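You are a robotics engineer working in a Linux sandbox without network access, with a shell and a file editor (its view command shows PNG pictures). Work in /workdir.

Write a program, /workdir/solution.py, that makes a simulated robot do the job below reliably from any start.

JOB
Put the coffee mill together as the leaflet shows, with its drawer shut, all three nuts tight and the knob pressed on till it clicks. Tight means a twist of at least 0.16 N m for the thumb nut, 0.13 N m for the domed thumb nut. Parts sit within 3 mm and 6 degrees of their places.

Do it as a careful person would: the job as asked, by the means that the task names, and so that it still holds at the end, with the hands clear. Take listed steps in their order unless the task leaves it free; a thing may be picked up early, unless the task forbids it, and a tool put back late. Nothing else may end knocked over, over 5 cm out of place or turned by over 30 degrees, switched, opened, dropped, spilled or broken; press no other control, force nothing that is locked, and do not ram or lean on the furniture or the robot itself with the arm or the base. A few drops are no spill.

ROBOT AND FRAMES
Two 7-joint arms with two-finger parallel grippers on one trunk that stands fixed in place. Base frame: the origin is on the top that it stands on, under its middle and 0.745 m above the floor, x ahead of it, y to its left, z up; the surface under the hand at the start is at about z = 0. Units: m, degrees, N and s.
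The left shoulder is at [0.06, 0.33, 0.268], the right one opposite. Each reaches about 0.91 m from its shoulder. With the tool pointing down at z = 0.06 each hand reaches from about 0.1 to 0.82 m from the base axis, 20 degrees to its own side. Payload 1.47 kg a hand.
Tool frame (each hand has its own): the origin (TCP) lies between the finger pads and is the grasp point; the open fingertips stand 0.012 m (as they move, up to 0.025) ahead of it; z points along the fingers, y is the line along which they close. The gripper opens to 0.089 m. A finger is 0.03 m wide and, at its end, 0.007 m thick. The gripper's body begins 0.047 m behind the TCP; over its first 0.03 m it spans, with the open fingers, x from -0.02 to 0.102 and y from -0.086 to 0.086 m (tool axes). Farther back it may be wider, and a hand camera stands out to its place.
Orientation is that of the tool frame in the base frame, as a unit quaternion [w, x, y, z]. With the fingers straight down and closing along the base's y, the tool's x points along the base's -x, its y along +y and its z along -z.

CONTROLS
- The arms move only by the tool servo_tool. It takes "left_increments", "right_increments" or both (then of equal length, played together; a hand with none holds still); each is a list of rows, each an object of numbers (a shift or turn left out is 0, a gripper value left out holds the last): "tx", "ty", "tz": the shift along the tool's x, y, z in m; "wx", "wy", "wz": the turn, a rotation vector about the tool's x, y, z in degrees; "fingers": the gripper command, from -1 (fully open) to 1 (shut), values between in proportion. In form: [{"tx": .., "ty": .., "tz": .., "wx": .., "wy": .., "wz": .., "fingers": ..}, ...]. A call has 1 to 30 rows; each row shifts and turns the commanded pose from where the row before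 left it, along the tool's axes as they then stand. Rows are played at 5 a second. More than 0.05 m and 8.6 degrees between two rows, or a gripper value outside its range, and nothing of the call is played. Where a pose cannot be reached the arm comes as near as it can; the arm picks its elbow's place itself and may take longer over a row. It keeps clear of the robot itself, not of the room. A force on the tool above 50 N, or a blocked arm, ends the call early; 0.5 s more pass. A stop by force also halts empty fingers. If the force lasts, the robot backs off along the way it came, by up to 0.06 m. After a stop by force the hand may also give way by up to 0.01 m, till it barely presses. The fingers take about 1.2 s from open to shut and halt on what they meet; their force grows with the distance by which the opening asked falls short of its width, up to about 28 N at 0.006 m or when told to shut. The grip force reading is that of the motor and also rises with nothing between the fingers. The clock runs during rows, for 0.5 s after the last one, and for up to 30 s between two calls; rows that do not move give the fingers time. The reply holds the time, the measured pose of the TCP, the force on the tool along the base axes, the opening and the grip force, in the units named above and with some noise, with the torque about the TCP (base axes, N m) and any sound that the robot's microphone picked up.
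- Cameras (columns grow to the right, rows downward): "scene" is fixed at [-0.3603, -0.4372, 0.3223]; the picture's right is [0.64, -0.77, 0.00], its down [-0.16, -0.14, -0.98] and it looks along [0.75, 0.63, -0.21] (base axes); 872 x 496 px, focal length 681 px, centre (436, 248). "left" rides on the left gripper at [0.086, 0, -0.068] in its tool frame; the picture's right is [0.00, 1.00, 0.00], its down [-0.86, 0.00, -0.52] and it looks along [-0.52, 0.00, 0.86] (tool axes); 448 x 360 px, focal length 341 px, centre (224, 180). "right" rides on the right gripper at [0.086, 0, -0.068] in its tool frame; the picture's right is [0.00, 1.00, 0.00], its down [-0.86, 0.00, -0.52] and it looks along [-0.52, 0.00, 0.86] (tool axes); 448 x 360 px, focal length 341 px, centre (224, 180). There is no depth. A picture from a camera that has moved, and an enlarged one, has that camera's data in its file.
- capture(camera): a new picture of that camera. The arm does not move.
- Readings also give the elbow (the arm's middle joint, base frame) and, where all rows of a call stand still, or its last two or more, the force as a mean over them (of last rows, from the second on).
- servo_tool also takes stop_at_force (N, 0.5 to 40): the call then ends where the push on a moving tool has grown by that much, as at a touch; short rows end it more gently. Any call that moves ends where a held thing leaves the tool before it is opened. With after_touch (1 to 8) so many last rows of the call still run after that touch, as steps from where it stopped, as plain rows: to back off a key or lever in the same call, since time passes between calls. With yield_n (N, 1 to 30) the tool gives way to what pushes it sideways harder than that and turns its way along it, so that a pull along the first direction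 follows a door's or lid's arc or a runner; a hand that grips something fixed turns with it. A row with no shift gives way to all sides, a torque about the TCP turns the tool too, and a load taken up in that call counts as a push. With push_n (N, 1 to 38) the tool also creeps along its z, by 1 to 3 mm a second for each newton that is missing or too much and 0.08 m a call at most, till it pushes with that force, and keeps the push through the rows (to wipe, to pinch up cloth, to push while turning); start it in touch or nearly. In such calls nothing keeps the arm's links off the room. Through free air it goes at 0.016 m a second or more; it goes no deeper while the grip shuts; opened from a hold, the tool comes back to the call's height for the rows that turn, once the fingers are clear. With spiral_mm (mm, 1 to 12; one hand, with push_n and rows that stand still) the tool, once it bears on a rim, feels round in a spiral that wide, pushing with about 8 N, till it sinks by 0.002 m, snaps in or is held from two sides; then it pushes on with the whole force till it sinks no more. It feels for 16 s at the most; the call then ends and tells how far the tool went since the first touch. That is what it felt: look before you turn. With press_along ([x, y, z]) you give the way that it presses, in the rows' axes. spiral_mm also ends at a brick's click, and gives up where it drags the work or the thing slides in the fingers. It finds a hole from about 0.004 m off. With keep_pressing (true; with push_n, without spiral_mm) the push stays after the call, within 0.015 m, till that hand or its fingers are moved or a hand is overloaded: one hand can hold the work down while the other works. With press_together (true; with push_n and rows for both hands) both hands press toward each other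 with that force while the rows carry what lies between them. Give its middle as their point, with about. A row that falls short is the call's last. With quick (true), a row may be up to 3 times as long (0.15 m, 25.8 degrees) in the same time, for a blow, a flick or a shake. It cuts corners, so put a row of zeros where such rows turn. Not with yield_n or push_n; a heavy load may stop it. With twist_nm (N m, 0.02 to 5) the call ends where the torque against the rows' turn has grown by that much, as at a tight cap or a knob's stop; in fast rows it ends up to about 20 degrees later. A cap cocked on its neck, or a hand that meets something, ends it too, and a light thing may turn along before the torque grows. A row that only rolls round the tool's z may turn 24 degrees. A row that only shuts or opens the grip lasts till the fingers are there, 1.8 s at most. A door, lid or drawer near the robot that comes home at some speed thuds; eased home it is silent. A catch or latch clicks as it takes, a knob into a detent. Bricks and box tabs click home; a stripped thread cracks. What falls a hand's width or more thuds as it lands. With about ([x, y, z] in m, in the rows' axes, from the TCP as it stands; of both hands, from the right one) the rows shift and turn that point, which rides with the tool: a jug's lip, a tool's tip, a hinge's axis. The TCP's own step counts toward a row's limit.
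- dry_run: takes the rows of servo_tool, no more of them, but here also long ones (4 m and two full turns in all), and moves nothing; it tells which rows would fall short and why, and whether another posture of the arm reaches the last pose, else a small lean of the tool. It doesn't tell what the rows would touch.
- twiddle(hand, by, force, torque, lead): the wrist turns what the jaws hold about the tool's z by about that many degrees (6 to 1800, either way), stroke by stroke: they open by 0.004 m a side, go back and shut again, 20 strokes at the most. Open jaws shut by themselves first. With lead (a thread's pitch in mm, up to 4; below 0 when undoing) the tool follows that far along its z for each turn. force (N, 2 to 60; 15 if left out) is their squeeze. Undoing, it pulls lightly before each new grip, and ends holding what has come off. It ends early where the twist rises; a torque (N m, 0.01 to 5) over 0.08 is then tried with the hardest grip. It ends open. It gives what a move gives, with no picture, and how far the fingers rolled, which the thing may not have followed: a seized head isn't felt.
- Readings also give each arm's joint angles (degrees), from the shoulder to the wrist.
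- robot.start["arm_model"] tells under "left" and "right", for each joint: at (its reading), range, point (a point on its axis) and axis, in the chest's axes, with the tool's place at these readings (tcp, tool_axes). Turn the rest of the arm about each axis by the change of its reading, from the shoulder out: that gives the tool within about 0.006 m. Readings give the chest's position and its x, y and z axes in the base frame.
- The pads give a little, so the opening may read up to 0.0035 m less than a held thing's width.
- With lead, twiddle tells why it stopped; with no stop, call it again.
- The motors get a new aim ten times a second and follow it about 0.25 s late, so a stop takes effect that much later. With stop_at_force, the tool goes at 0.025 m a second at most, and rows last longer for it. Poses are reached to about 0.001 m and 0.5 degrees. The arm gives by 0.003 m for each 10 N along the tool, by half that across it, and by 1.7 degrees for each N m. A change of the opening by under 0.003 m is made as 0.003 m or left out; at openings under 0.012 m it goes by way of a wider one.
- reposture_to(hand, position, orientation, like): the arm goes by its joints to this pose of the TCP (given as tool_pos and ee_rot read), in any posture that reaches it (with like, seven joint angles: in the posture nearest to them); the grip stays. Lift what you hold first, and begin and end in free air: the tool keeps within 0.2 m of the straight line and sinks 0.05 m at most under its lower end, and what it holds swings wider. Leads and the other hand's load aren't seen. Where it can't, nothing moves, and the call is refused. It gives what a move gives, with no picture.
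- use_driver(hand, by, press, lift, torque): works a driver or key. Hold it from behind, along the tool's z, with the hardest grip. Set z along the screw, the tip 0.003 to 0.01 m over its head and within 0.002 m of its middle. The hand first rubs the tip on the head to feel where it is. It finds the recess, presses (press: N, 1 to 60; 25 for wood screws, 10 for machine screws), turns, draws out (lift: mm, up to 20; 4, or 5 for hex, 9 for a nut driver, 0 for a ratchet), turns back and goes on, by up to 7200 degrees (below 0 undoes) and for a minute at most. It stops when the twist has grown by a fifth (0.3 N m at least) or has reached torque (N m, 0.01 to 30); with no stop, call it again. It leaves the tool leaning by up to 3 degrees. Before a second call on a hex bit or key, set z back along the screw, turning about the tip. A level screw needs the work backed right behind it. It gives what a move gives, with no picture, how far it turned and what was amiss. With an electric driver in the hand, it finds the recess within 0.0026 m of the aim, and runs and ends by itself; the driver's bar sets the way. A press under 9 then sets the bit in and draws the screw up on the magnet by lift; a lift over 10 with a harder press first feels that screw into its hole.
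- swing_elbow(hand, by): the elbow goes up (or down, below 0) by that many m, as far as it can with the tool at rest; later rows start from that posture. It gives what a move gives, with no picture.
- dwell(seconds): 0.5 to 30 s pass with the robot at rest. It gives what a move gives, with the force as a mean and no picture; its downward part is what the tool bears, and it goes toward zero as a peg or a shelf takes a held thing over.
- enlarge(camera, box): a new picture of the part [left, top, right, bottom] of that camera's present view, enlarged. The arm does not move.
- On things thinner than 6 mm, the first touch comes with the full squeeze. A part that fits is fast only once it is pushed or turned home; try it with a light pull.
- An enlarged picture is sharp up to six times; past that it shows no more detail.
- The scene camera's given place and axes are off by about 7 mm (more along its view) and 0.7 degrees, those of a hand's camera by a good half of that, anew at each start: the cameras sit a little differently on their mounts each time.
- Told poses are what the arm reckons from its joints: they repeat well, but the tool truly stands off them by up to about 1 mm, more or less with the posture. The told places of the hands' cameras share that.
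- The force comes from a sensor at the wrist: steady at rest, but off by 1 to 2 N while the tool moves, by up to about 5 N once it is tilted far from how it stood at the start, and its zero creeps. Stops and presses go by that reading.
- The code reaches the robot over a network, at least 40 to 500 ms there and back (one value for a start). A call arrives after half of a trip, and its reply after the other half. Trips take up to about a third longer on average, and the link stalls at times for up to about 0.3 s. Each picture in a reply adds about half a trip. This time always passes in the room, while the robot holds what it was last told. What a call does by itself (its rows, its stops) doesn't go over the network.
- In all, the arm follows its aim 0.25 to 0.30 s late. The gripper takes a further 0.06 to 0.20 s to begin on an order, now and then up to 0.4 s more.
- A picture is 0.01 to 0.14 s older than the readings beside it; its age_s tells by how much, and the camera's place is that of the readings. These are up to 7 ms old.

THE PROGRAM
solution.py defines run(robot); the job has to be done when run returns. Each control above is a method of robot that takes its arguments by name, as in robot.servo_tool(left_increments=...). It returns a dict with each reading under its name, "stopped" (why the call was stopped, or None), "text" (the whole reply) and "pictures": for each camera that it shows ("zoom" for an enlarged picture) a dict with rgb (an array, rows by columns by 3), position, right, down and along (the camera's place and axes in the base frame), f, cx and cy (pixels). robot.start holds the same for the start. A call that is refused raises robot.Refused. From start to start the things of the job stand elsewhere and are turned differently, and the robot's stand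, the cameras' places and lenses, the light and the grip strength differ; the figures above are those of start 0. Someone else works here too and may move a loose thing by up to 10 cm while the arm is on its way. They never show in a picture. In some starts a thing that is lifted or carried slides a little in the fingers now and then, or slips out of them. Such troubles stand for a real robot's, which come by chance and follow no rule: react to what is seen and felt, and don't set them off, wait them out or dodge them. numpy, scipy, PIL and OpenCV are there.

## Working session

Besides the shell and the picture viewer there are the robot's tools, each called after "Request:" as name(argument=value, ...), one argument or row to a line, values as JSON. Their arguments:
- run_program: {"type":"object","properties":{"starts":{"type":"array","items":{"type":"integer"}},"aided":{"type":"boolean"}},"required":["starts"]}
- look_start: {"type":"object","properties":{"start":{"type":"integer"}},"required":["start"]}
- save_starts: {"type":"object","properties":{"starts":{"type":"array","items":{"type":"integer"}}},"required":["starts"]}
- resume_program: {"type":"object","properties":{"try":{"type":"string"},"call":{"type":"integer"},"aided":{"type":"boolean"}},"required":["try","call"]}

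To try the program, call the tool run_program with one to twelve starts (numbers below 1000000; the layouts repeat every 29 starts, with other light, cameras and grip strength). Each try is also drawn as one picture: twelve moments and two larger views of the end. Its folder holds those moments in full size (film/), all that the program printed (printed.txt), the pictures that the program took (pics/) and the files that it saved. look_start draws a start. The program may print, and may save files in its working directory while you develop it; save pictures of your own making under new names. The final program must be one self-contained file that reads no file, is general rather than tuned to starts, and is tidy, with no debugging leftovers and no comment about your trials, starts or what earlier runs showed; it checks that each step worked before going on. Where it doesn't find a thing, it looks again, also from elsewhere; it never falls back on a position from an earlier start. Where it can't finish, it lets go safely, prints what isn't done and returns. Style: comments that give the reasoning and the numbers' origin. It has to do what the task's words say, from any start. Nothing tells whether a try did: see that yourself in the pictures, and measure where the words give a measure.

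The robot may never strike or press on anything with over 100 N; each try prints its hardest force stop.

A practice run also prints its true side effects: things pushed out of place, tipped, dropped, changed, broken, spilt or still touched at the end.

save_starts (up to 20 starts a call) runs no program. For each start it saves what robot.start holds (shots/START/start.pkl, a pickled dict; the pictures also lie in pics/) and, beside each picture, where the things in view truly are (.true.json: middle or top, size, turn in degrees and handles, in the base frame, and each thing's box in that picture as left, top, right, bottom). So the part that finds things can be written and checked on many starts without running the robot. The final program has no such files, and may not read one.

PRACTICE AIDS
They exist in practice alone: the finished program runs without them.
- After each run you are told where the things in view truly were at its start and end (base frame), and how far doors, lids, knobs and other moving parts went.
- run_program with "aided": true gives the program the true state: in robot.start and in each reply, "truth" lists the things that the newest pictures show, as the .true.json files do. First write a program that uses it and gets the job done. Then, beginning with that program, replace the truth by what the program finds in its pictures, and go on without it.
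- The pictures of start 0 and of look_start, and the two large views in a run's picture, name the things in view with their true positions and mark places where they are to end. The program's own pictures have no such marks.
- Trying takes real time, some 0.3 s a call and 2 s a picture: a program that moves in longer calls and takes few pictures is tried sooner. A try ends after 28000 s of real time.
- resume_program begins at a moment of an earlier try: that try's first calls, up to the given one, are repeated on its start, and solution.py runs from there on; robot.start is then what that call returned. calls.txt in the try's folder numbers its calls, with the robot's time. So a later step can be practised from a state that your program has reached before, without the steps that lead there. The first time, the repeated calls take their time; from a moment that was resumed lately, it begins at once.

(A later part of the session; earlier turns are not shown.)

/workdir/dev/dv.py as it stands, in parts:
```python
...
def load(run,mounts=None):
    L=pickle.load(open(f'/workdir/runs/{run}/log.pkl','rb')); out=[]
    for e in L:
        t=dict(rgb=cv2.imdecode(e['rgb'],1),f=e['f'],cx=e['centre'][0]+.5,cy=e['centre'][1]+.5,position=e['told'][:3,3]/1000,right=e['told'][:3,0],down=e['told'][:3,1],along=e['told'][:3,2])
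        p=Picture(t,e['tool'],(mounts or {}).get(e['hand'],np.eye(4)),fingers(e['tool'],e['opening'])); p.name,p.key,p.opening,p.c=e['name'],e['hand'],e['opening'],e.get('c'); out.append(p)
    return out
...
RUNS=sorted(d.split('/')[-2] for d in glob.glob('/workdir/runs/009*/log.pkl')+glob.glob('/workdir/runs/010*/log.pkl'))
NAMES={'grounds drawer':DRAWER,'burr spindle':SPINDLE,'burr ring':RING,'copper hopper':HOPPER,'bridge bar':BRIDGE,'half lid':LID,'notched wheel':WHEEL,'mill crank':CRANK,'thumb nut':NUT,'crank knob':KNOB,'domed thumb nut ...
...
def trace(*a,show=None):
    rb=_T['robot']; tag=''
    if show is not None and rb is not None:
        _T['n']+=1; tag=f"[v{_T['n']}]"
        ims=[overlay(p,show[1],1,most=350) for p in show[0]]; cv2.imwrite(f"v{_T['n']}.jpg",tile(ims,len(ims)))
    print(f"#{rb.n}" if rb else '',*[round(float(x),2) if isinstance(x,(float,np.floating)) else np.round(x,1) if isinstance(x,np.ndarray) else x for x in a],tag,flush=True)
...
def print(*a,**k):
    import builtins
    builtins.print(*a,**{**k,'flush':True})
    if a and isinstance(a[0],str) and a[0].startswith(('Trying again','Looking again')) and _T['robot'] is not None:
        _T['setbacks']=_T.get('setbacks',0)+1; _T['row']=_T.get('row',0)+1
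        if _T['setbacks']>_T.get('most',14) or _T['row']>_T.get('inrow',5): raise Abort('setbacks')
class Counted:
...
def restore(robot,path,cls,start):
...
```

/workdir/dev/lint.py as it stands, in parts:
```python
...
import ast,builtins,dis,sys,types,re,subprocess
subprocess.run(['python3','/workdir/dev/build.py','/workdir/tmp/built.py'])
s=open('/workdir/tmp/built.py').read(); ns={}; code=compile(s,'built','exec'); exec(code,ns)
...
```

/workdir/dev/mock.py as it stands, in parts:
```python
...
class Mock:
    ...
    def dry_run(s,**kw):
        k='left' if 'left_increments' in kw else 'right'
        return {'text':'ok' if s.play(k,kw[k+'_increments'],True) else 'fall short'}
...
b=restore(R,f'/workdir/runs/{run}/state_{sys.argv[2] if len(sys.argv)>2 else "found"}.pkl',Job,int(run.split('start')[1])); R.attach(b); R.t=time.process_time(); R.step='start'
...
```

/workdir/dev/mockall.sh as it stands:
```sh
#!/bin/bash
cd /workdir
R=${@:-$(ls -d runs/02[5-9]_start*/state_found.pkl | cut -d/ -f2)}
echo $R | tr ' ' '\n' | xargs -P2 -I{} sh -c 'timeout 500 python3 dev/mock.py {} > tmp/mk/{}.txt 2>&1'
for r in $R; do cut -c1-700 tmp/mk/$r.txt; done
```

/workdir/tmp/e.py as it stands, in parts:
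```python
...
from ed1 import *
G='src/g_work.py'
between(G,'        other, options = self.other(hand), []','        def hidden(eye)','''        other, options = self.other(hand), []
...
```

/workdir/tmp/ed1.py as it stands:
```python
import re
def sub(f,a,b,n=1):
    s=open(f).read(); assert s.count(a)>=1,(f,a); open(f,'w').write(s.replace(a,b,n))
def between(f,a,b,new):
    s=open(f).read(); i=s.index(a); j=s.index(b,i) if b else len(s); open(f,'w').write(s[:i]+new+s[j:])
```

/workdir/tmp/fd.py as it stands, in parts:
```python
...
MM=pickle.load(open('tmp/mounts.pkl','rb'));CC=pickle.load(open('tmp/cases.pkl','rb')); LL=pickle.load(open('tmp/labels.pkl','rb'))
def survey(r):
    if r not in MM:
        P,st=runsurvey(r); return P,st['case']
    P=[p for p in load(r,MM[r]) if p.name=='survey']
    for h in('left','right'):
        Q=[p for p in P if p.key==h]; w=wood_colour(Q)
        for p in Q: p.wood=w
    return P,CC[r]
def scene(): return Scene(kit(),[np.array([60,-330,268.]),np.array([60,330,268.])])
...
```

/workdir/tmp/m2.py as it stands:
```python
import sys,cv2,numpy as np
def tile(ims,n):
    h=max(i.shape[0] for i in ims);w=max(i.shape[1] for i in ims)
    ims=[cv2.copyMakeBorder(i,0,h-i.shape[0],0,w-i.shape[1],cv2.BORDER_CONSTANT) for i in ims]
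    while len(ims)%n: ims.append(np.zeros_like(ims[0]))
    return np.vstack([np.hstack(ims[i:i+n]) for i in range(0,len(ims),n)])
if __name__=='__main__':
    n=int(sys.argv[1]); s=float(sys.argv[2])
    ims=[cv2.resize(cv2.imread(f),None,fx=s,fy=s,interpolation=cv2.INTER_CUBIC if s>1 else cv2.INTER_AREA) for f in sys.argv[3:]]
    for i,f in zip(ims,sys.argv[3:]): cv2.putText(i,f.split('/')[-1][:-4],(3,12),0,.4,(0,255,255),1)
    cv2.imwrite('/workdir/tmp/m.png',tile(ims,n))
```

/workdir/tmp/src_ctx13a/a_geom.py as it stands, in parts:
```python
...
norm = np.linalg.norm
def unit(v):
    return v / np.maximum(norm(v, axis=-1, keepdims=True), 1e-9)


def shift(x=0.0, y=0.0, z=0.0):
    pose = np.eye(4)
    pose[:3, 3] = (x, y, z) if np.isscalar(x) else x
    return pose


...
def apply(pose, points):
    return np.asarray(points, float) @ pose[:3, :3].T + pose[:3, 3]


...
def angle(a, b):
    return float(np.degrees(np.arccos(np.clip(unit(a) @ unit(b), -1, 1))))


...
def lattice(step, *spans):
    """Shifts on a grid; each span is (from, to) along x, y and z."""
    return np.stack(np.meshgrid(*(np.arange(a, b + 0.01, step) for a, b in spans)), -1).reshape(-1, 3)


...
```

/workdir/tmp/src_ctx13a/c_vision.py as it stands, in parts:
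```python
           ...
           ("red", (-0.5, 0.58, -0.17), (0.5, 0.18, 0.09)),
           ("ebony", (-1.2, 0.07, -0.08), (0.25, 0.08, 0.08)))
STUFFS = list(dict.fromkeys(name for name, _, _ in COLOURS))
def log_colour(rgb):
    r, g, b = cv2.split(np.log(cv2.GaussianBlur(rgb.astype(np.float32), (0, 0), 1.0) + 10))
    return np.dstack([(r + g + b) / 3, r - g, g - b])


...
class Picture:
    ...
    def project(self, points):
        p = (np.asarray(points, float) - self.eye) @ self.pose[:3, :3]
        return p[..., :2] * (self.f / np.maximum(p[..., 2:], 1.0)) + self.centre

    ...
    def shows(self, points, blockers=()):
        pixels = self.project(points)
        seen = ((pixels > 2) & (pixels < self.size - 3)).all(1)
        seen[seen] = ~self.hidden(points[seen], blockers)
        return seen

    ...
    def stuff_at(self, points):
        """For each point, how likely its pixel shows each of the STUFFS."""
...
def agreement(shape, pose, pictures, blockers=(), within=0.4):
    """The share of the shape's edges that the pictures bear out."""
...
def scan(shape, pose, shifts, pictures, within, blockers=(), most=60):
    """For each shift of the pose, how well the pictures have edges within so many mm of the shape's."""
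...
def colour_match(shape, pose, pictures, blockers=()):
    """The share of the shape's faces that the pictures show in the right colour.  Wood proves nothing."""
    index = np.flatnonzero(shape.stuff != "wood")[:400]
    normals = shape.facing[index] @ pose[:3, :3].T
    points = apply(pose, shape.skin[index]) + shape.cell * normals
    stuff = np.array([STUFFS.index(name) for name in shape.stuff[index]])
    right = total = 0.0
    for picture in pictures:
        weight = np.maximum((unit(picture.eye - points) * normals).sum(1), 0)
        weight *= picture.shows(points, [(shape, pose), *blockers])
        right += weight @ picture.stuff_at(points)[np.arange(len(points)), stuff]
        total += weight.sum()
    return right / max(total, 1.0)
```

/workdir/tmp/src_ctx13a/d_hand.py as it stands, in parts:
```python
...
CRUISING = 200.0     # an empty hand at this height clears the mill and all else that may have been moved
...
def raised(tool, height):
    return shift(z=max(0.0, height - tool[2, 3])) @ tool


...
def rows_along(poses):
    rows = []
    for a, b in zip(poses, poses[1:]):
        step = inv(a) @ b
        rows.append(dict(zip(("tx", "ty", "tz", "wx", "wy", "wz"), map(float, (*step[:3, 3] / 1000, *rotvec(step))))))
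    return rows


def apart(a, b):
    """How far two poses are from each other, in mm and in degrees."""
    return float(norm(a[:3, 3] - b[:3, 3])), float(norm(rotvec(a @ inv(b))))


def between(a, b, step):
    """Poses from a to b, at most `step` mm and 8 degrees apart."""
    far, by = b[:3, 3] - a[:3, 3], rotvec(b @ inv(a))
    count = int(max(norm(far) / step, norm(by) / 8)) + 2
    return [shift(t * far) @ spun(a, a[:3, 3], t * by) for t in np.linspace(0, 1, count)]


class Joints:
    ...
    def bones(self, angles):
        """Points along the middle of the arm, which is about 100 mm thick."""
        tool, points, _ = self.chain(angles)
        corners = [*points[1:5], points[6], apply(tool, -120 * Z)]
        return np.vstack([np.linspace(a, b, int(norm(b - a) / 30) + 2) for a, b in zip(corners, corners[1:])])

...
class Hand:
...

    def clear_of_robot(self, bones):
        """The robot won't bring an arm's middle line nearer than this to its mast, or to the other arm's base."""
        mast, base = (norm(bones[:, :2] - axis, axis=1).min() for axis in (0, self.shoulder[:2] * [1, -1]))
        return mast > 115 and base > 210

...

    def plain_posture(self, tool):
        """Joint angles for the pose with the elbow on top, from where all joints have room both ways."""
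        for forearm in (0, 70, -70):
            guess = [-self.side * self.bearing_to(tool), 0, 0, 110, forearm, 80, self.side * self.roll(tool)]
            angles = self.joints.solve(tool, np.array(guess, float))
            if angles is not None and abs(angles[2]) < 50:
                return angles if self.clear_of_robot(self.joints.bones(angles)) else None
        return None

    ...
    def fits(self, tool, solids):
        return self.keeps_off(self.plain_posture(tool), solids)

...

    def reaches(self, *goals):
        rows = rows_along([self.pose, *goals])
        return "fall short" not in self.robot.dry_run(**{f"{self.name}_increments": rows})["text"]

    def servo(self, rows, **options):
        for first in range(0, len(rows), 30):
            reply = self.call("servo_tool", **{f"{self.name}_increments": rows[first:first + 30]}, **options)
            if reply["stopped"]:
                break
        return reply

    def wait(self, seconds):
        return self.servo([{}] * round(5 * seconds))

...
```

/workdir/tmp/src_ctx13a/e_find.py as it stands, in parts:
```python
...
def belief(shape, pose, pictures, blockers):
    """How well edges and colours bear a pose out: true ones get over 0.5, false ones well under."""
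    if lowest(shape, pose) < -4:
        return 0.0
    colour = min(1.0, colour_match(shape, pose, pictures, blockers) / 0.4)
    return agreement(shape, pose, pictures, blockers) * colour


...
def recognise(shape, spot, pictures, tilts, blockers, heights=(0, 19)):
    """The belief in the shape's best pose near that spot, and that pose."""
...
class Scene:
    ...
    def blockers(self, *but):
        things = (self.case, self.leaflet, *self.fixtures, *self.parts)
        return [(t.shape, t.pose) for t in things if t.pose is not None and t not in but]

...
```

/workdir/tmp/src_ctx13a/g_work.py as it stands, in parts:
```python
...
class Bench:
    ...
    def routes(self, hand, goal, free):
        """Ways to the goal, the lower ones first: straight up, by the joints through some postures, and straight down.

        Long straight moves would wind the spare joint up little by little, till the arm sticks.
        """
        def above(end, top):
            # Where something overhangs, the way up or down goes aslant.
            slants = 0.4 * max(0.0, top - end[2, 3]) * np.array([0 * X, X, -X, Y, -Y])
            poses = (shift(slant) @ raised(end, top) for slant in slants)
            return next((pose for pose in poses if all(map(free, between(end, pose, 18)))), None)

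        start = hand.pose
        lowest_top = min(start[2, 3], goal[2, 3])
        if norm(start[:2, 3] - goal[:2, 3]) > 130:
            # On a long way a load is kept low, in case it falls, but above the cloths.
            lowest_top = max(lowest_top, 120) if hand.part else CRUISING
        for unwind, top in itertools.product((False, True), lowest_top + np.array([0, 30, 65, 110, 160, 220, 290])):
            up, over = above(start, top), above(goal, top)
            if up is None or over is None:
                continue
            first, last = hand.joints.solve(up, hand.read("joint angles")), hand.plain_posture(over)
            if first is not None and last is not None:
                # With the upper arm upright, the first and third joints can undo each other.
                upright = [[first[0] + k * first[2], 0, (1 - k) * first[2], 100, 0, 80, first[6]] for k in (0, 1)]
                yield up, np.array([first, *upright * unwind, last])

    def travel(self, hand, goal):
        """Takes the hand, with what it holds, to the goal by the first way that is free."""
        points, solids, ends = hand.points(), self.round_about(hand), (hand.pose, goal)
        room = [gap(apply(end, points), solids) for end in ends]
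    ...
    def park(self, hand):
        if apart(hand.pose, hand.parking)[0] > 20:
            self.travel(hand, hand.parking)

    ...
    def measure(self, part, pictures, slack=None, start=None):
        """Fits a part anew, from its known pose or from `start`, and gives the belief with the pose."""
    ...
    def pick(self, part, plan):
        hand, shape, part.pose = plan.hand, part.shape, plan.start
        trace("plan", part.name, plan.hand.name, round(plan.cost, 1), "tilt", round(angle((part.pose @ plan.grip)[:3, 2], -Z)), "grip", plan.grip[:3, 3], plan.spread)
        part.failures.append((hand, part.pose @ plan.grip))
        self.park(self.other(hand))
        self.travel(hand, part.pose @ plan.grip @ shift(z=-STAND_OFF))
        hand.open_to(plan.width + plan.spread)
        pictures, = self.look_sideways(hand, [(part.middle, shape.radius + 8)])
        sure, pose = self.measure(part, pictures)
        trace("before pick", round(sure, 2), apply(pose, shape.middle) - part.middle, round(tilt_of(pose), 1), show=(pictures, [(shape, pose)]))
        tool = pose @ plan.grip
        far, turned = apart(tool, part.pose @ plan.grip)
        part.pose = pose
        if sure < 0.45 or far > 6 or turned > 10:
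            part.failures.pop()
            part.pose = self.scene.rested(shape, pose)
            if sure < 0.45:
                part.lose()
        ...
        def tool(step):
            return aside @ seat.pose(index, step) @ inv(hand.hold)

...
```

```bash
cd /workdir; cat > tmp/e1.py <<'EOF'
import sys; sys.path.insert(0,'/workdir/tmp')
from ed1 import *
f='src/d_hand.py'
between(f,'    def clear_of_robot(self, bones):','    def plain_posture','''    def room_from_robot(self, bones):
        """The robot keeps an arm's middle line some 115 mm from its mast, and 210 mm from the other arm's base."""
        mast, base = (norm(bones[:, :2] - axis, axis=1).min() for axis in (0, self.shoulder[:2] * [1, -1]))
        return min(2 * (mast - 115), base - 210)

    def strain(self, tool):
        """How awkward a pose is.  The elbow is fully bent at a stretch of 166 mm and straight near 710."""
        stretch, tilt = self.stretch(tool), angle(tool[:3, 2], -Z)
        roll, out = abs(self.roll(tool)), norm(apply(tool, self.WRIST)[:2] - self.shoulder[:2])
        if not 205 < stretch < 690 or tilt > 82 or roll > 168 or out < 150:
            return np.inf
        room = self.room_from_robot(apply(tool, [self.WRIST, -120 * Z]))
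        over = np.array([(265 - stretch) / 35, (stretch - 600) / 40, (roll - 110) / 30, tilt / 40, (45 - room) / 22])
        return float((np.maximum(over, 0) ** 2).sum()) if room > 0 else np.inf

''')
sub(f,"return angles if self.clear_of_robot(self.joints.bones(angles)) else None","return angles if self.room_from_robot(self.joints.bones(angles)) > 0 else None")
between(f,'    def reaches(self, *goals):','    def servo(','''    def reaches(self, goal):
        if apart(self.pose, goal) < (0.1, 0.1):
            return True
        return "fall short" not in self.robot.dry_run(**{f"{self.name}_increments": rows_along([self.pose, goal])})["text"]

''')
f='src/g_work.py'
between(f,'        def above(end, top):','            first, last =','''        def above(end, top):
            # Where something overhangs, or the robot itself is near, the way up or down goes aslant.
            for slant in 0.4 * max(0.0, top - end[2, 3]) * np.array([0 * X, X, -X, Y, -Y]):
                pose = shift(slant) @ raised(end, top)
                if all(map(free, between(end, pose, 18))) and (hand.reaches(pose) if end is start else hand.fits(pose, [])):
                    return pose
            return None

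        @functools.cache
        def ends(top):
            over = above(goal, top)
            return None if over is None else above(start, top), over

        start = hand.pose
        lowest_top = min(start[2, 3], goal[2, 3])
        if norm(start[:2, 3] - goal[:2, 3]) > 130:
            # On a long way a load is kept low, in case it falls, but above the cloths.
            lowest_top = max(lowest_top, 120) if hand.part else CRUISING
        tops = [*lowest_top + np.array([0, 30, 65, 110, 160, 220, 290]), start[2, 3]]
        for unwind, top in itertools.product((False, True), tops):
            up, over = ends(top)
            if up is None:
                continue
''')
sub(f,"if first is not None and last is not None:","if first is not None:")
sub(f,'''        sure, pose = self.measure(part, pictures)
        trace("before pick"''','''        # A round part may have rolled a little, which is farther than fitting alone would follow it.
        shifts = lattice(2.5, (-15, 15), (-15, 15), (0, 0))
        rolled = shift(shifts[scan(shape, part.pose, shifts, pictures, 2.0, self.scene.blockers(part)).argmax()])
        sure, pose = max((self.measure(part, pictures, None, start) for start in (part.pose, rolled @ part.pose)), key=lambda f: f[0])
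        trace("before pick"''')
f='src/c_vision.py'
sub(f,'''("ebony", (-1.2, 0.07, -0.08), (0.25, 0.08, 0.08)))''','''("ebony", (-1.2, 0.07, -0.08), (0.25, 0.08, 0.08)), ("ebony", (-1.2, 0.22, -0.12), (0.25, 0.06, 0.07)))''')
f='src/e_find.py'
sub(f,'''    """How well edges and colours bear a pose out: true ones get over 0.5, false ones well under."""''','''    """How well edges and colours bear a pose out: true ones get over 0.5, false ones well under.

    Light can falsify a colour, so the better the edges fit, the less that counts.
    """''')
sub(f,'''    colour = min(1.0, colour_match(shape, pose, pictures, blockers) / 0.4)
    return agreement(shape, pose, pictures, blockers) * colour''','''    edges = agreement(shape, pose, pictures, blockers)
    return edges * min(1.0, colour_match(shape, pose, pictures, blockers) / 0.4 + 3 * max(0.0, edges - 0.65))''')
EOF
python3 tmp/e1.py; grep -n "clear_of_robot\|\.reaches(" src/*.py dev/*.py tmp/q*.py; python3 dev/lint.py; cat tmp/fd.py | head -60; sed -n 1,267p src/a_geom.py | grep -n "def gap" -A22
```

```text
src/g_work.py:31:                if all(map(free, between(end, pose, 18))) and (hand.reaches(pose) if end is start else hand.fits(pose, [])):
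src/g_work.py:68:        if far < 130 and turned < 20 and all(map(free, between(*ends, 15))) and hand.reaches(goal):
src/g_work.py:82:                elif hand.reaches(goal):
dev/collect1.py:13:            if h.reaches([T]): return go(h,T)
2655 lines
import os; os.environ['OMP_NUM_THREADS']=os.environ['OPENBLAS_NUM_THREADS']='1'
import sys; sys.path.insert(0,'/workdir/dev')
from dv import *
MM=pickle.load(open('tmp/mounts.pkl','rb'));CC=pickle.load(open('tmp/cases.pkl','rb')); LL=pickle.load(open('tmp/labels.pkl','rb'))
def survey(r):
    if r not in MM:
        P,st=runsurvey(r); return P,st['case']
    P=[p for p in load(r,MM[r]) if p.name=='survey']
    for h in('left','right'):
        Q=[p for p in P if p.key==h]; w=wood_colour(Q)
        for p in Q: p.wood=w
    return P,CC[r]
def scene(): return Scene(kit(),[np.array([60,-330,268.]),np.array([60,330,268.])])
if __name__=='__main__':
  for r in (RUNS+['013_start7'])[int(sys.argv[1])::2]:
    sc=scene(); P,sc.case.pose=survey(r); t0=time.time(); sc.find_surroundings(P)
    print(r[4:],sc.leaflet.pose[:2,3].round(),[(*b.pose[:2,3].round().astype(int).tolist(),round(rotvec(b.pose)[2]),b.shape is HOLDER) for b in sc.boards[1::2]],f'{time.time()-t0:.0f}s')
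239:def gap(points, solids, most=20.0):
240-    """How far the points keep from the table and from the solids (shape, pose), up to `most`."""
241-    least = min(most, points[:, 2].min())
242-    low, high = points.min(0), points.max(0)
243-    for shape, pose in solids:
244-        middle = apply(pose, shape.middle)
245-        if least < 0 or norm(middle - np.clip(middle, low, high)) > shape.radius + least:
246-            continue
247-        local = (points - pose[:3, 3]) @ pose[:3, :3]
248-        local = local[(np.abs(local - shape.middle) < shape.high - shape.middle + least).all(1)]
249-        if len(local):
250-            rough = shape.distance(local)
251-            if rough.min() < least + shape.cell:
252-                least = min(least, shape.exact(local[np.argsort(rough)[:60]]).min())
253-    return least
254-
255-
256:def gap_bounds(poses, points, solids, most=5.0):
257-    """For each pose, a distance that gap() can't exceed.  This is quick with few points."""
258-    poses = np.array(poses)
259-    points = points @ poses[:, :3, :3].transpose(0, 2, 1) + poses[:, None, :3, 3]
260-    least, low, high = np.minimum(points[..., 2].min(1), most), points.min(1), points.max(1)
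261-    for shape, pose in solids:
262-        middle = apply(pose, shape.middle)
263-        near = np.flatnonzero((norm(middle - np.clip(middle, low, high), axis=1) < shape.radius + most) & (least > 0))
264-        local = (points[near] - pose[:3, 3]) @ pose[:3, :3]
265-        which, index = np.nonzero((np.abs(local - shape.middle) < shape.high - shape.middle + most).all(-1))
266-        np.minimum.at(least, near[which], shape.distance(local[which, index]) + 0.5 * shape.cell)
267-    return least
```

```bash
cd /workdir; cat > tmp/fp.py <<'EOF'
import os; os.environ['OMP_NUM_THREADS']=os.environ['OPENBLAS_NUM_THREADS']='1'
import sys; sys.path.insert(0,'/workdir/dev'); sys.path.insert(0,'/workdir/tmp')
from dv import *
from fd import MM,LL,survey
import collections
for r in RUNS[int(sys.argv[1])::2][:int(sys.argv[2])]:
    P=load(r,MM[r]); S,_=survey(r); W={p.key:p.wood for p in S}
    G=collections.defaultdict(list)
    for p in P:
        p.wood=W[p.key]
        if p.c is not None: G[p.name,tuple(np.round(p.c,1))].append(p)
    out=[]
    for (n,c),pics in G.items():
        c=np.array(c); c=c*1000 if abs(c).max()<2 else c
        name=[k for k in NAMES if k in n]
        if not name: continue
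        true=NAMES[max(name,key=len)]
        if true.radius>32: continue
        for nm,sh in (('nut',NUT),('dome',DOME),('wheel',WHEEL),('ring',RING),('knob',KNOB)):
            s,pose=recognise(sh,c[:2],pics[:2],(0,180),[]); e=agreement(sh,pose,pics[:2])
            if sh is true: out.append(f'{nm} {s:.2f}/{colour_match(sh,pose,pics[:2]):.2f}')
            elif s>.4 or e>.6: out.append(f'** {nm} on {n} {s:.2f} e={e:.2f}')
    print(r,'; '.join(out),flush=True)
EOF
python3 - <<'EOF'
import sys; sys.path.insert(0,'/workdir/dev')
from dv import *
P=load(RUNS[2]); print(len(RUNS),sorted({(p.name) for p in P})); print([(p.name,p.c) for p in P if p.c is not None][:4])
EOF
(timeout 500 python3 tmp/fp.py 0 6 > tmp/fp0.txt 2>&1 & timeout 500 python3 tmp/fp.py 1 6 > tmp/fp1.txt 2>&1; wait); cat tmp/fp0.txt tmp/fp1.txt | cut -c1-400
```

```text
10 ['cal', 'close:bridge bar', 'close:burr ring', 'close:burr spindle', 'close:copper hopper', 'close:crank knob', 'close:domed thumb nut', 'close:grounds drawer', 'close:half lid', 'close:mill crank', 'close:notched wheel', 'close:thumb nut', 'fing', 'fingz', 'survey']
[('close:bridge bar', array([ 330., -180.,   22.])), ('close:half lid', array([ 401., -118.,   24.])), ('close:half lid', array([ 446., -222.,   21.])), ('close:notched wheel', array([283., -70.,  16.]))]
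009_start0 wheel 0.76/0.72; nut 0.86/0.83; nut 0.85/0.91; knob 0.82/0.36; dome 0.87/0.75
010_start1 wheel 0.79/0.73; nut 0.91/0.90; nut 0.86/0.93; knob 0.80/0.22; dome 0.87/0.74
010_start19 wheel 0.83/0.74; nut 0.86/0.89; nut 0.89/0.90; knob 0.79/0.37; dome 0.85/0.77
010_start25 wheel 0.81/0.81; nut 0.59/0.48; nut 0.90/0.88; knob 0.80/0.28; dome 0.82/0.76
010_start27 wheel 0.84/0.75; nut 0.87/0.93; ** dome on close:thumb nut 0.00 e=0.63; knob 0.86/0.31; dome 0.87/0.72; ** wheel on close:domed thumb nut 0.40 e=0.40
009_start2 wheel 0.83/0.76; nut 0.92/0.84; nut 0.88/0.94; knob 0.82/0.32; dome 0.85/0.78
010_start14 ** dome on close:notched wheel 0.43 e=0.40; wheel 0.82/0.76; nut 0.89/0.85; ** dome on close:thumb nut 0.00 e=0.60; nut 0.91/0.93; knob 0.78/0.41; dome 0.85/0.80
010_start23 wheel 0.89/0.90; nut 0.92/0.86; nut 0.89/0.89; dome 0.85/0.79
010_start26 ** dome on close:notched wheel 0.41 e=0.41; wheel 0.82/0.83; nut 0.89/0.90; ** dome on close:thumb nut 0.00 e=0.63; nut 0.85/0.96; knob 0.78/0.29; dome 0.87/0.74
010_start9 wheel 0.83/0.83; nut 0.90/0.89; nut 0.91/0.93; knob 0.71/0.35; dome 0.84/0.82
```

```bash
cd /workdir; cat > tmp/kc.py <<'EOF'
import os; os.environ['OMP_NUM_THREADS']=os.environ['OPENBLAS_NUM_THREADS']='1'
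import sys; sys.path.insert(0,'/workdir/dev'); sys.path.insert(0,'/workdir/tmp')
from dv import *
from fd import MM,LL,survey
for r in RUNS:
    P=load(r,MM[r]); S,_=survey(r); W={p.key:p.wood for p in S}
    pics=[p for p in P if p.name=='close:crank knob']
    if not pics: continue
    for p in pics: p.wood=W[p.key]
    s,pose=recognise(KNOB,pics[0].c[:2],pics[:2],(0,180),[]); sh=KNOB
    for p in pics[:2]:
        n=sh.facing[:400]@pose[:3,:3].T; pts=apply(pose,sh.skin[:400])+sh.cell*n
        w=((unit(p.eye-pts)*n).sum(1)>.35)&p.shows(pts,[(sh,pose)])
        c=log_colour(p.rgb)-p.wood; wd=np.abs(c[...,1:]).max(-1)<.07; c[...,0]-=np.median(c[wd,0])
        u,v=np.rint(p.project(pts[w])).astype(int).T; x=c[v,u]
        print(r,np.percentile(x,[15,50,85],axis=0).T.round(2).tolist(),dict(zip(STUFFS,p.stuff_at(pts[w]).mean(0).round(2).tolist())))
EOF
timeout 500 python3 tmp/kc.py
```

```text
009_start0 [[-1.53, -1.21, -0.74], [0.02, 0.09, 0.16], [-0.18, -0.01, 0.13]] {'wood': 0.02, 'grey': 0.1, 'brown': 0.33, 'brass': 0.04, 'copper': 0.01, 'red': 0.01, 'ebony': 0.48}
009_start0 [[-1.21, -0.87, -0.65], [-0.01, 0.08, 0.16], [-0.13, -0.01, 0.13]] {'wood': 0.13, 'grey': 0.09, 'brown': 0.4, 'brass': 0.04, 'copper': 0.04, 'red': 0.01, 'ebony': 0.27}
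009_start2 [[-1.11, -0.95, -0.74], [-0.06, 0.08, 0.15], [-0.22, -0.04, 0.11]] {'wood': 0.06, 'grey': 0.22, 'brown': 0.3, 'brass': 0.03, 'copper': 0.01, 'red': 0.0, 'ebony': 0.36}
009_start2 [[-1.04, -0.84, -0.65], [-0.03, 0.07, 0.13], [-0.18, -0.05, 0.12]] {'wood': 0.09, 'grey': 0.18, 'brown': 0.37, 'brass': 0.04, 'copper': 0.01, 'red': 0.01, 'ebony': 0.29}
010_start1 [[-0.83, -0.73, -0.56], [-0.03, 0.06, 0.14], [-0.19, -0.04, 0.09]] {'wood': 0.1, 'grey': 0.2, 'brown': 0.45, 'brass': 0.02, 'copper': 0.02, 'red': 0.01, 'ebony': 0.19}
010_start1 [[-1.03, -0.8, -0.59], [-0.02, 0.06, 0.16], [-0.18, -0.08, 0.12]] {'wood': 0.11, 'grey': 0.16, 'brown': 0.37, 'brass': 0.03, 'copper': 0.03, 'red': 0.01, 'ebony': 0.27}
010_start14 [[-1.05, -0.91, -0.76], [-0.02, 0.08, 0.11], [-0.16, -0.06, 0.08]] {'wood': 0.06, 'grey': 0.11, 'brown': 0.31, 'brass': 0.02, 'copper': 0.0, 'red': 0.01, 'ebony': 0.47}
010_start14 [[-1.13, -0.91, -0.66], [-0.01, 0.08, 0.13], [-0.16, -0.03, 0.09]] {'wood': 0.09, 'grey': 0.12, 'brown': 0.32, 'brass': 0.04, 'copper': 0.0, 'red': 0.01, 'ebony': 0.4}
010_start19 [[-1.02, -0.91, -0.76], [-0.05, 0.05, 0.12], [-0.17, -0.05, 0.09]] {'wood': 0.1, 'grey': 0.19, 'brown': 0.25, 'brass': 0.04, 'copper': 0.01, 'red': 0.0, 'ebony': 0.39}
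010_start19 [[-1.08, -0.88, -0.67], [-0.03, 0.04, 0.13], [-0.16, -0.06, 0.1]] {'wood': 0.16, 'grey': 0.16, 'brown': 0.25, 'brass': 0.03, 'copper': 0.01, 'red': 0.0, 'ebony': 0.36}
010_start25 [[-1.18, -0.9, -0.63], [-0.03, 0.11, 0.16], [-0.2, -0.02, 0.12]] {'wood': 0.06, 'grey': 0.15, 'brown': 0.39, 'brass': 0.04, 'copper': 0.01, 'red': 0.01, 'ebony': 0.32}
010_start25 [[-0.93, -0.8, -0.61], [-0.03, 0.05, 0.13], [-0.18, -0.06, 0.1]] {'wood': 0.14, 'grey': 0.18, 'brown': 0.36, 'brass': 0.02, 'copper': 0.01, 'red': 0.01, 'ebony': 0.26}
010_start26 [[-1.13, -0.94, -0.73], [0.07, 0.12, 0.17], [-0.16, 0.01, 0.09]] {'wood': 0.01, 'grey': 0.06, 'brown': 0.49, 'brass': 0.03, 'copper': 0.01, 'red': 0.01, 'ebony': 0.37}
010_start26 [[-1.0, -0.79, -0.59], [-0.01, 0.07, 0.15], [-0.15, -0.05, 0.1]] {'wood': 0.15, 'grey': 0.14, 'brown': 0.4, 'brass': 0.03, 'copper': 0.02, 'red': 0.01, 'ebony': 0.23}
010_start27 [[-1.29, -0.98, -0.68], [-0.0, 0.11, 0.17], [-0.2, -0.05, 0.14]] {'wood': 0.02, 'grey': 0.14, 'brown': 0.4, 'brass': 0.04, 'copper': 0.02, 'red': 0.01, 'ebony': 0.36}
010_start27 [[-1.1, -0.79, -0.66], [-0.02, 0.05, 0.14], [-0.16, -0.05, 0.12]] {'wood': 0.15, 'grey': 0.13, 'brown': 0.37, 'brass': 0.03, 'copper': 0.02, 'red': 0.01, 'ebony': 0.27}
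010_start9 [[-0.99, -0.88, -0.76], [0.01, 0.09, 0.13], [-0.15, -0.04, 0.07]] {'wood': 0.03, 'grey': 0.11, 'brown': 0.38, 'brass': 0.01, 'copper': 0.0, 'red': 0.01, 'ebony': 0.44}
010_start9 [[-0.94, -0.8, -0.65], [-0.02, 0.07, 0.12], [-0.16, -0.04, 0.09]] {'wood': 0.13, 'grey': 0.15, 'brown': 0.36, 'brass': 0.03, 'copper': 0.0, 'red': 0.01, 'ebony': 0.31}
```

```bash
cd /workdir; cat > tmp/e1.py <<'EOF'
import sys; sys.path.insert(0,'/workdir/tmp')
from ed1 import *
f='src/c_vision.py'
sub(f,''', ("ebony", (-1.2, 0.22, -0.12), (0.25, 0.06, 0.07)))''',''')''')
sub(f,'''        right += weight @ picture.stuff_at(points)[np.arange(len(points)), stuff]
''','''        odds = picture.stuff_at(points)
        odds[:, STUFFS.index("ebony")] += odds[:, STUFFS.index("brown")]  # in a warm light it looks like the case
        right += weight @ odds[np.arange(len(points)), stuff]
''')
EOF
python3 tmp/e1.py; cat > dev/t70.py <<'EOF'
import os; os.environ['OMP_NUM_THREADS']=os.environ['OPENBLAS_NUM_THREADS']='1'
import sys,json; sys.path.insert(0,'/workdir/dev')
import dv
from dv import *
def run(robot):
    r=Counted(robot); b=restore(r,'/workdir/runs/033_start70/state_s0.pkl',Job,70); h=b.hands[0]; h.wait(.2)
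    print(h.pose[:3,3])
    for by in ((0,0,51),(20,0,51),(-20,0,51),(0,20,51),(0,-20,51),(0,0,10)):
        print(by,robot.dry_run(right_increments=rows_along([h.pose,shift(*by)@h.pose]))['text'][:200])
    b.park(h); print(h.pose[:3,3])
EOF
cp dev/t70.py solution.py; FH=400 dev/mockall.sh 033_start70 033_start58 027_start8 025_start0
```

```text
033_start70
   [37s] setting down [158. 583.   0.] 0.0 None | plan drawer left 0.4 tilt 14 grip [28.  0. 30.] | to seat drawer 5.8 tilt 30 | plan drawer left 5.8 tilt 30 grip [28.  0. 46.]
   [3s] to seat domed nut 2.7 tilt 0 | plan domed nut right 2.7 tilt 0 | holding 2.0 right 18.5
   [4s] setting down [219. -29.  24.] 90.0 7.5 | plan knob left 0.9 tilt 15 | to seat knob 3.2 tilt 60 | plan knob right 3.2 tilt 30
   -> done calls 546 cpu 76 {'room': (90, 'right', 'start'), 'arms': (203, 'left', 'crank')}
Traceback (most recent call last):
  File "/workdir/dev/mock.py", line 138, in <module>
    if p.shape is KNOB and abs(tilt_of(p.pose)-90)<25: p.pose=spun(p.pose,p.middle,swing(p.pose[:3,2],p.pose[:3,2]*[1,1,0]))
                               ~~~~~~~^^^^^^^^
  File "/workdir/src/e_find.py", line 72, in tilt_of
    return angle(pose[:3, 2], Z)
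                 ~~~~^^^^^^^
TypeError: 'NoneType' object is not subscriptable
027_start8
   [6s] to seat drawer 2.3 tilt 15 | plan drawer left 2.3 tilt 15 grip [25.  0. 43.] | Trying again, as the left hand has no free way.
   [5s] to seat domed nut 2.1 tilt 0 | plan domed nut left 2.1 tilt 0 | holding 2.1 right 18.5
   [4s] setting down [ 207. -133.   24.] 90.0 None | plan knob right 1.9 tilt 30 | to seat knob 3.4 tilt 45 | plan knob right 3.4 tilt 45
   -> done calls 525 cpu 48 {'room': (90, 'right', 'start'), 'arms': (203, 'left', 'crank')}
025_start0
   [5s] to seat drawer 2.1 tilt 15 | plan drawer left 2.1 tilt 15 grip [25.  0. 43.]
   [5s] setting down [558.  14.  15.] 90.0 None | plan spindle left 2.3 tilt 15 | to seat spindle 2.9 tilt 45 | plan spindle right 2.9 tilt 45
   [96s] setting down [240.  22.  29.] 105.0 None | plan notched wheel right 5.5 tilt 61 | Trying again, as the right hand has no free way. | setting down [240.  22.  29.] 105.0 None | plan notched wheel right 5.6 tilt 61 | setting down [339. 433.  14.] 15.0 6.7 | plan notched wheel left 3.7 tilt 15 | to seat notched wheel 2.3 tilt 0 | plan notched wheel left 2.3 tilt 0
   [3s] to seat domed nut 2.6 tilt 0 | plan domed nut left 2.6 tilt 3 | holding 2.2 right 18.5
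   [5s] setting down [249. -51.  24.] 90.0 8.1 | plan knob right 0.7 tilt 15 | to seat knob 3.2 tilt 60 | plan knob right 3.2 tilt 30
   -> done calls 591 cpu 142 {'room': (90, 'right', 'start'), 'arms': (195, 'left', 'crank')}
```

Request:
resume_program(
  try="033_start70",
  call=308,
  aided=true,
)

```text
start 70: the program ran to its end; ended at 480 s after 42 calls; force stops 0; side effects: none; picture: runs/034_start70/film.png
truly, at the start (base frame, m): mill case middle [0.285, 0.193, 0.071], turned -87.0 degrees; grounds drawer middle [0.166, 0.489, 0.03], turned 122.0 degrees; burr spindle middle [0.43, 0.339, 0.066], turned 33.0 degrees; burr ring middle [0.281, 0.409, 0.024], turned -73.0 degrees; copper hopper middle [0.372, 0.443, 0.031], turned -94.0 degrees; bridge bar middle [0.33, -0.03, 0.022], turned -90.0 degrees; half lid middle [0.4, 0.032, 0.024], turned -90.0 degrees; half lid middle [0.476, -0.013, 0.014], turned 100.0 degrees; mill crank middle [0.211, -0.053, 0.022], turned -59.0 degrees; thumb nut middle [0.371, -0.047, 0.017], turned -80.0 degrees; crank knob middle [0.12, -0.099, 0.014], turned -74.0 degrees; domed thumb nut middle [0.149, -0.056, 0.01], turned 110.0 degrees; mill leaflet middle [0.579, 0.306, 0.133], turned -91.0 degrees; hopper board middle [0.3, 0.41, 0.013], turned -90.0 degrees; crank board middle [0.3, -0.03, 0.009], turned -90.0 degrees; red-checked towel middle [0.42, 0.636, 0.026], its own corners [[0.405, 0.616, 0.001], [0.523, 0.599, 0.007], [0.396, 0.593, 0.049], [0.288, 0.604, 0.009]], 16% lying open
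truly, at the end (base frame, m): mill case middle [0.285, 0.193, 0.071], turned -87.0 degrees; grounds drawer middle [0.185, 0.187, 0.031], turned -87.0 degrees; burr spindle middle [0.43, 0.339, 0.066], turned 33.0 degrees; burr ring middle [0.281, 0.409, 0.024], turned -73.0 degrees; copper hopper middle [0.372, 0.443, 0.031], turned -94.0 degrees; bridge bar middle [0.33, -0.03, 0.022], turned -90.0 degrees; half lid middle [0.4, 0.032, 0.024], turned -90.0 degrees; half lid middle [0.476, -0.013, 0.014], turned 100.0 degrees; mill crank middle [0.211, -0.053, 0.022], turned -59.0 degrees; thumb nut middle [0.371, -0.047, 0.017], turned -80.0 degrees; crank knob middle [0.12, -0.099, 0.014], turned -74.0 degrees; domed thumb nut middle [0.149, -0.056, 0.01], turned 110.0 degrees; hopper board middle [0.3, 0.41, 0.013], turned -90.0 degrees; yellow t-shirt middle [0.393, -0.279, 0.032], its own corners (two of the hem, then the upper outer ends) [[0.314, -0.283, 0.001], [0.386, -0.275, 0.001], [0.442, -0.377, 0.001], [0.338, -0.202, 0.001]], the middle of its top edge [0.477, -0.301, 0.005], 20% lying open; red-checked towel middle [0.42, 0.636, 0.026], its own corners [[0.405, 0.616, 0.001], [0.523, 0.599, 0.007], [0.396, 0.593, 0.049], [0.288, 0.604, 0.009]], 16% lying open; mill leaflet middle [0.579, 0.306, 0.133], turned -91.0 degrees
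[201.41 173.83 167.02]
(0, 0, 51) right hand would fall short: row 1 (row 1: the arm would meet the other arm; short by 0.051 m and 0.0 degrees; no clear posture reaches the last pose from here; it does with the tool turned by [-11.0,
(20, 0, 51) right hand would fall short: row 1 (row 1: the arm would meet the other arm; short by 0.055 m and 0.0 degrees; another posture of the arm reaches the last pose)
(-20, 0, 51) right hand would fall short: row 1 (row 1: the arm would meet the other arm; short by 0.055 m and 0.0 degrees; no clear posture reaches the last pose from here; it does with the tool turned by [10.0, 
(0, 20, 51) right hand would fall short: row 1 (row 1: the arm would meet the other arm; short by 0.055 m and 0.0 degrees; no clear posture reaches the last pose from here; it does with the tool turned by [-1.0, 
(0, -20, 51) right hand would fall short: row 1 (row 1: the arm would meet the other arm; short by 0.055 m and 0.0 degrees; another posture of the arm reaches the last pose)
(0, 0, 10) right hand would fall short: row 1 (row 1: the arm would meet the other arm; short by 0.01 m and 0.0 degrees; no clear posture reaches the last pose from here; it does with the tool turned by [-11.0, 
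[ 318.41 -450.07  329.82]
```

```bash
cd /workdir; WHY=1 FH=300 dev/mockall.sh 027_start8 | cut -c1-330
```

```text
027_start8
NOWAY left None [106.34 138.24 158.11] 15 ((20.0, "['ARM_BASE']"), np.float64(131.1)) -> [106.21 138.22  49.06] 15 ((9.5, "['DRAWER']"), np.float64(22.1)) [  62.02  -50.27   -0.1   167.44   13.6    71.   -125.45] ['assemble', 'fit_part', 'shut_drawer', 'begin']
    158 2 up ((20.0, "['ARM_BASE']"), np.float64(131.1)) across ((9.2, "['DRAWER']"), np.float64(22.5)) down ((9.2, "['DRAWER']"), np.float64(22.5)) True
    158 2 up ((20.0, "['ARM_BASE']"), np.float64(131.1)) across ((20.0, "['ARM_BASE']"), np.float64(52.0)) down ((9.5, "['DRAWER']"), np.float64(22.1)) True
    158 2 up ((20.0, "['ARM_BASE']"), np.float64(131.1)) across ((20.0, "['ARM_BASE']"), np.float64(87.0)) down ((9.5, "['DRAWER']"), np.float64(22.1)) True
    159 2 up ((20.0, "['ARM_BASE']"), np.float64(131.1)) across ((20.0, "['ARM_BASE']"), np.float64(131.1)) down ((9.5, "['DRAWER']"), np.float64(22.1)) True
    209 2 up ((20.0, "['ARM_BASE']"), np.float64(131.1)) across ((20.0, "['ARM_BASE']"), np.float64(181.8)) down ((9.5, "['DRAWER']"), np.float64(22.1)) True
    269 2 up ((20.0, "['ARM_BASE']"), np.float64(131.1)) across ((20.0, "['ARM_BASE']"), np.float64(242.0)) down ((9.5, "['DRAWER']"), np.float64(22.1)) True
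    339 2 up ((20.0, "['ARM_BASE']"), np.float64(131.1)) across ((20.0, "['ARM_BASE']"), np.float64(312.0)) down ((9.5, "['DRAWER']"), np.float64(22.1)) True
    158 2 up ((20.0, "['ARM_BASE']"), np.float64(131.1)) across ((20.0, "['ARM_BASE']"), np.float64(130.1)) down ((9.5, "['DRAWER']"), np.float64(22.1)) True
    158 4 up ((20.0, "['ARM_BASE']"), np.float64(131.1)) across ((7.0, "['DRAWER']"), np.float64(33.7)) down ((9.2, "['DRAWER']"), np.float64(22.5)) True
    158 4 up ((20.0, "['ARM_BASE']"), np.float64(131.1)) across ((20.0, "['ARM_BASE']"), np.float64(52.0)) down ((9.5, "['DRAWER']"), np.float64(22.1)) True
    158 4 up ((20.0, "['ARM_BASE']"), np.float64(131.1)) across ((20.0, "['ARM_BASE']"), np.float64(87.0)) down ((9.5, "['DRAWER']"), np.float64(22.1)) True
    159 4 up ((20.0, "['ARM_BASE']"), np.float64(131.1)) across ((20.0, "['ARM_BASE']"), np.float64(131.1)) down ((9.5, "['DRAWER']"), np.float64(22.1)) True
    209 4 up ((20.0, "['ARM_BASE']"), np.float64(131.1)) across ((20.0, "['ARM_BASE']"), np.float64(181.8)) down ((9.5, "['DRAWER']"), np.float64(22.1)) True
    269 4 up ((20.0, "['ARM_BASE']"), np.float64(131.1)) across ((20.0, "['ARM_BASE']"), np.float64(242.0)) down ((9.5, "['DRAWER']"), np.float64(22.1)) True
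    339 4 up ((20.0, "['ARM_BASE']"), np.float64(131.1)) across ((20.0, "['ARM_BASE']"), np.float64(306.6)) down ((9.5, "['DRAWER']"), np.float64(22.1)) True
    158 4 up ((20.0, "['ARM_BASE']"), np.float64(131.1)) across ((20.0, "['ARM_BASE']"), np.float64(130.1)) down ((9.5, "['DRAWER']"), np.float64(22.1)) True
```

```bash
cd /workdir; cp dev/full.py solution.py
```

```text
(no output)
```

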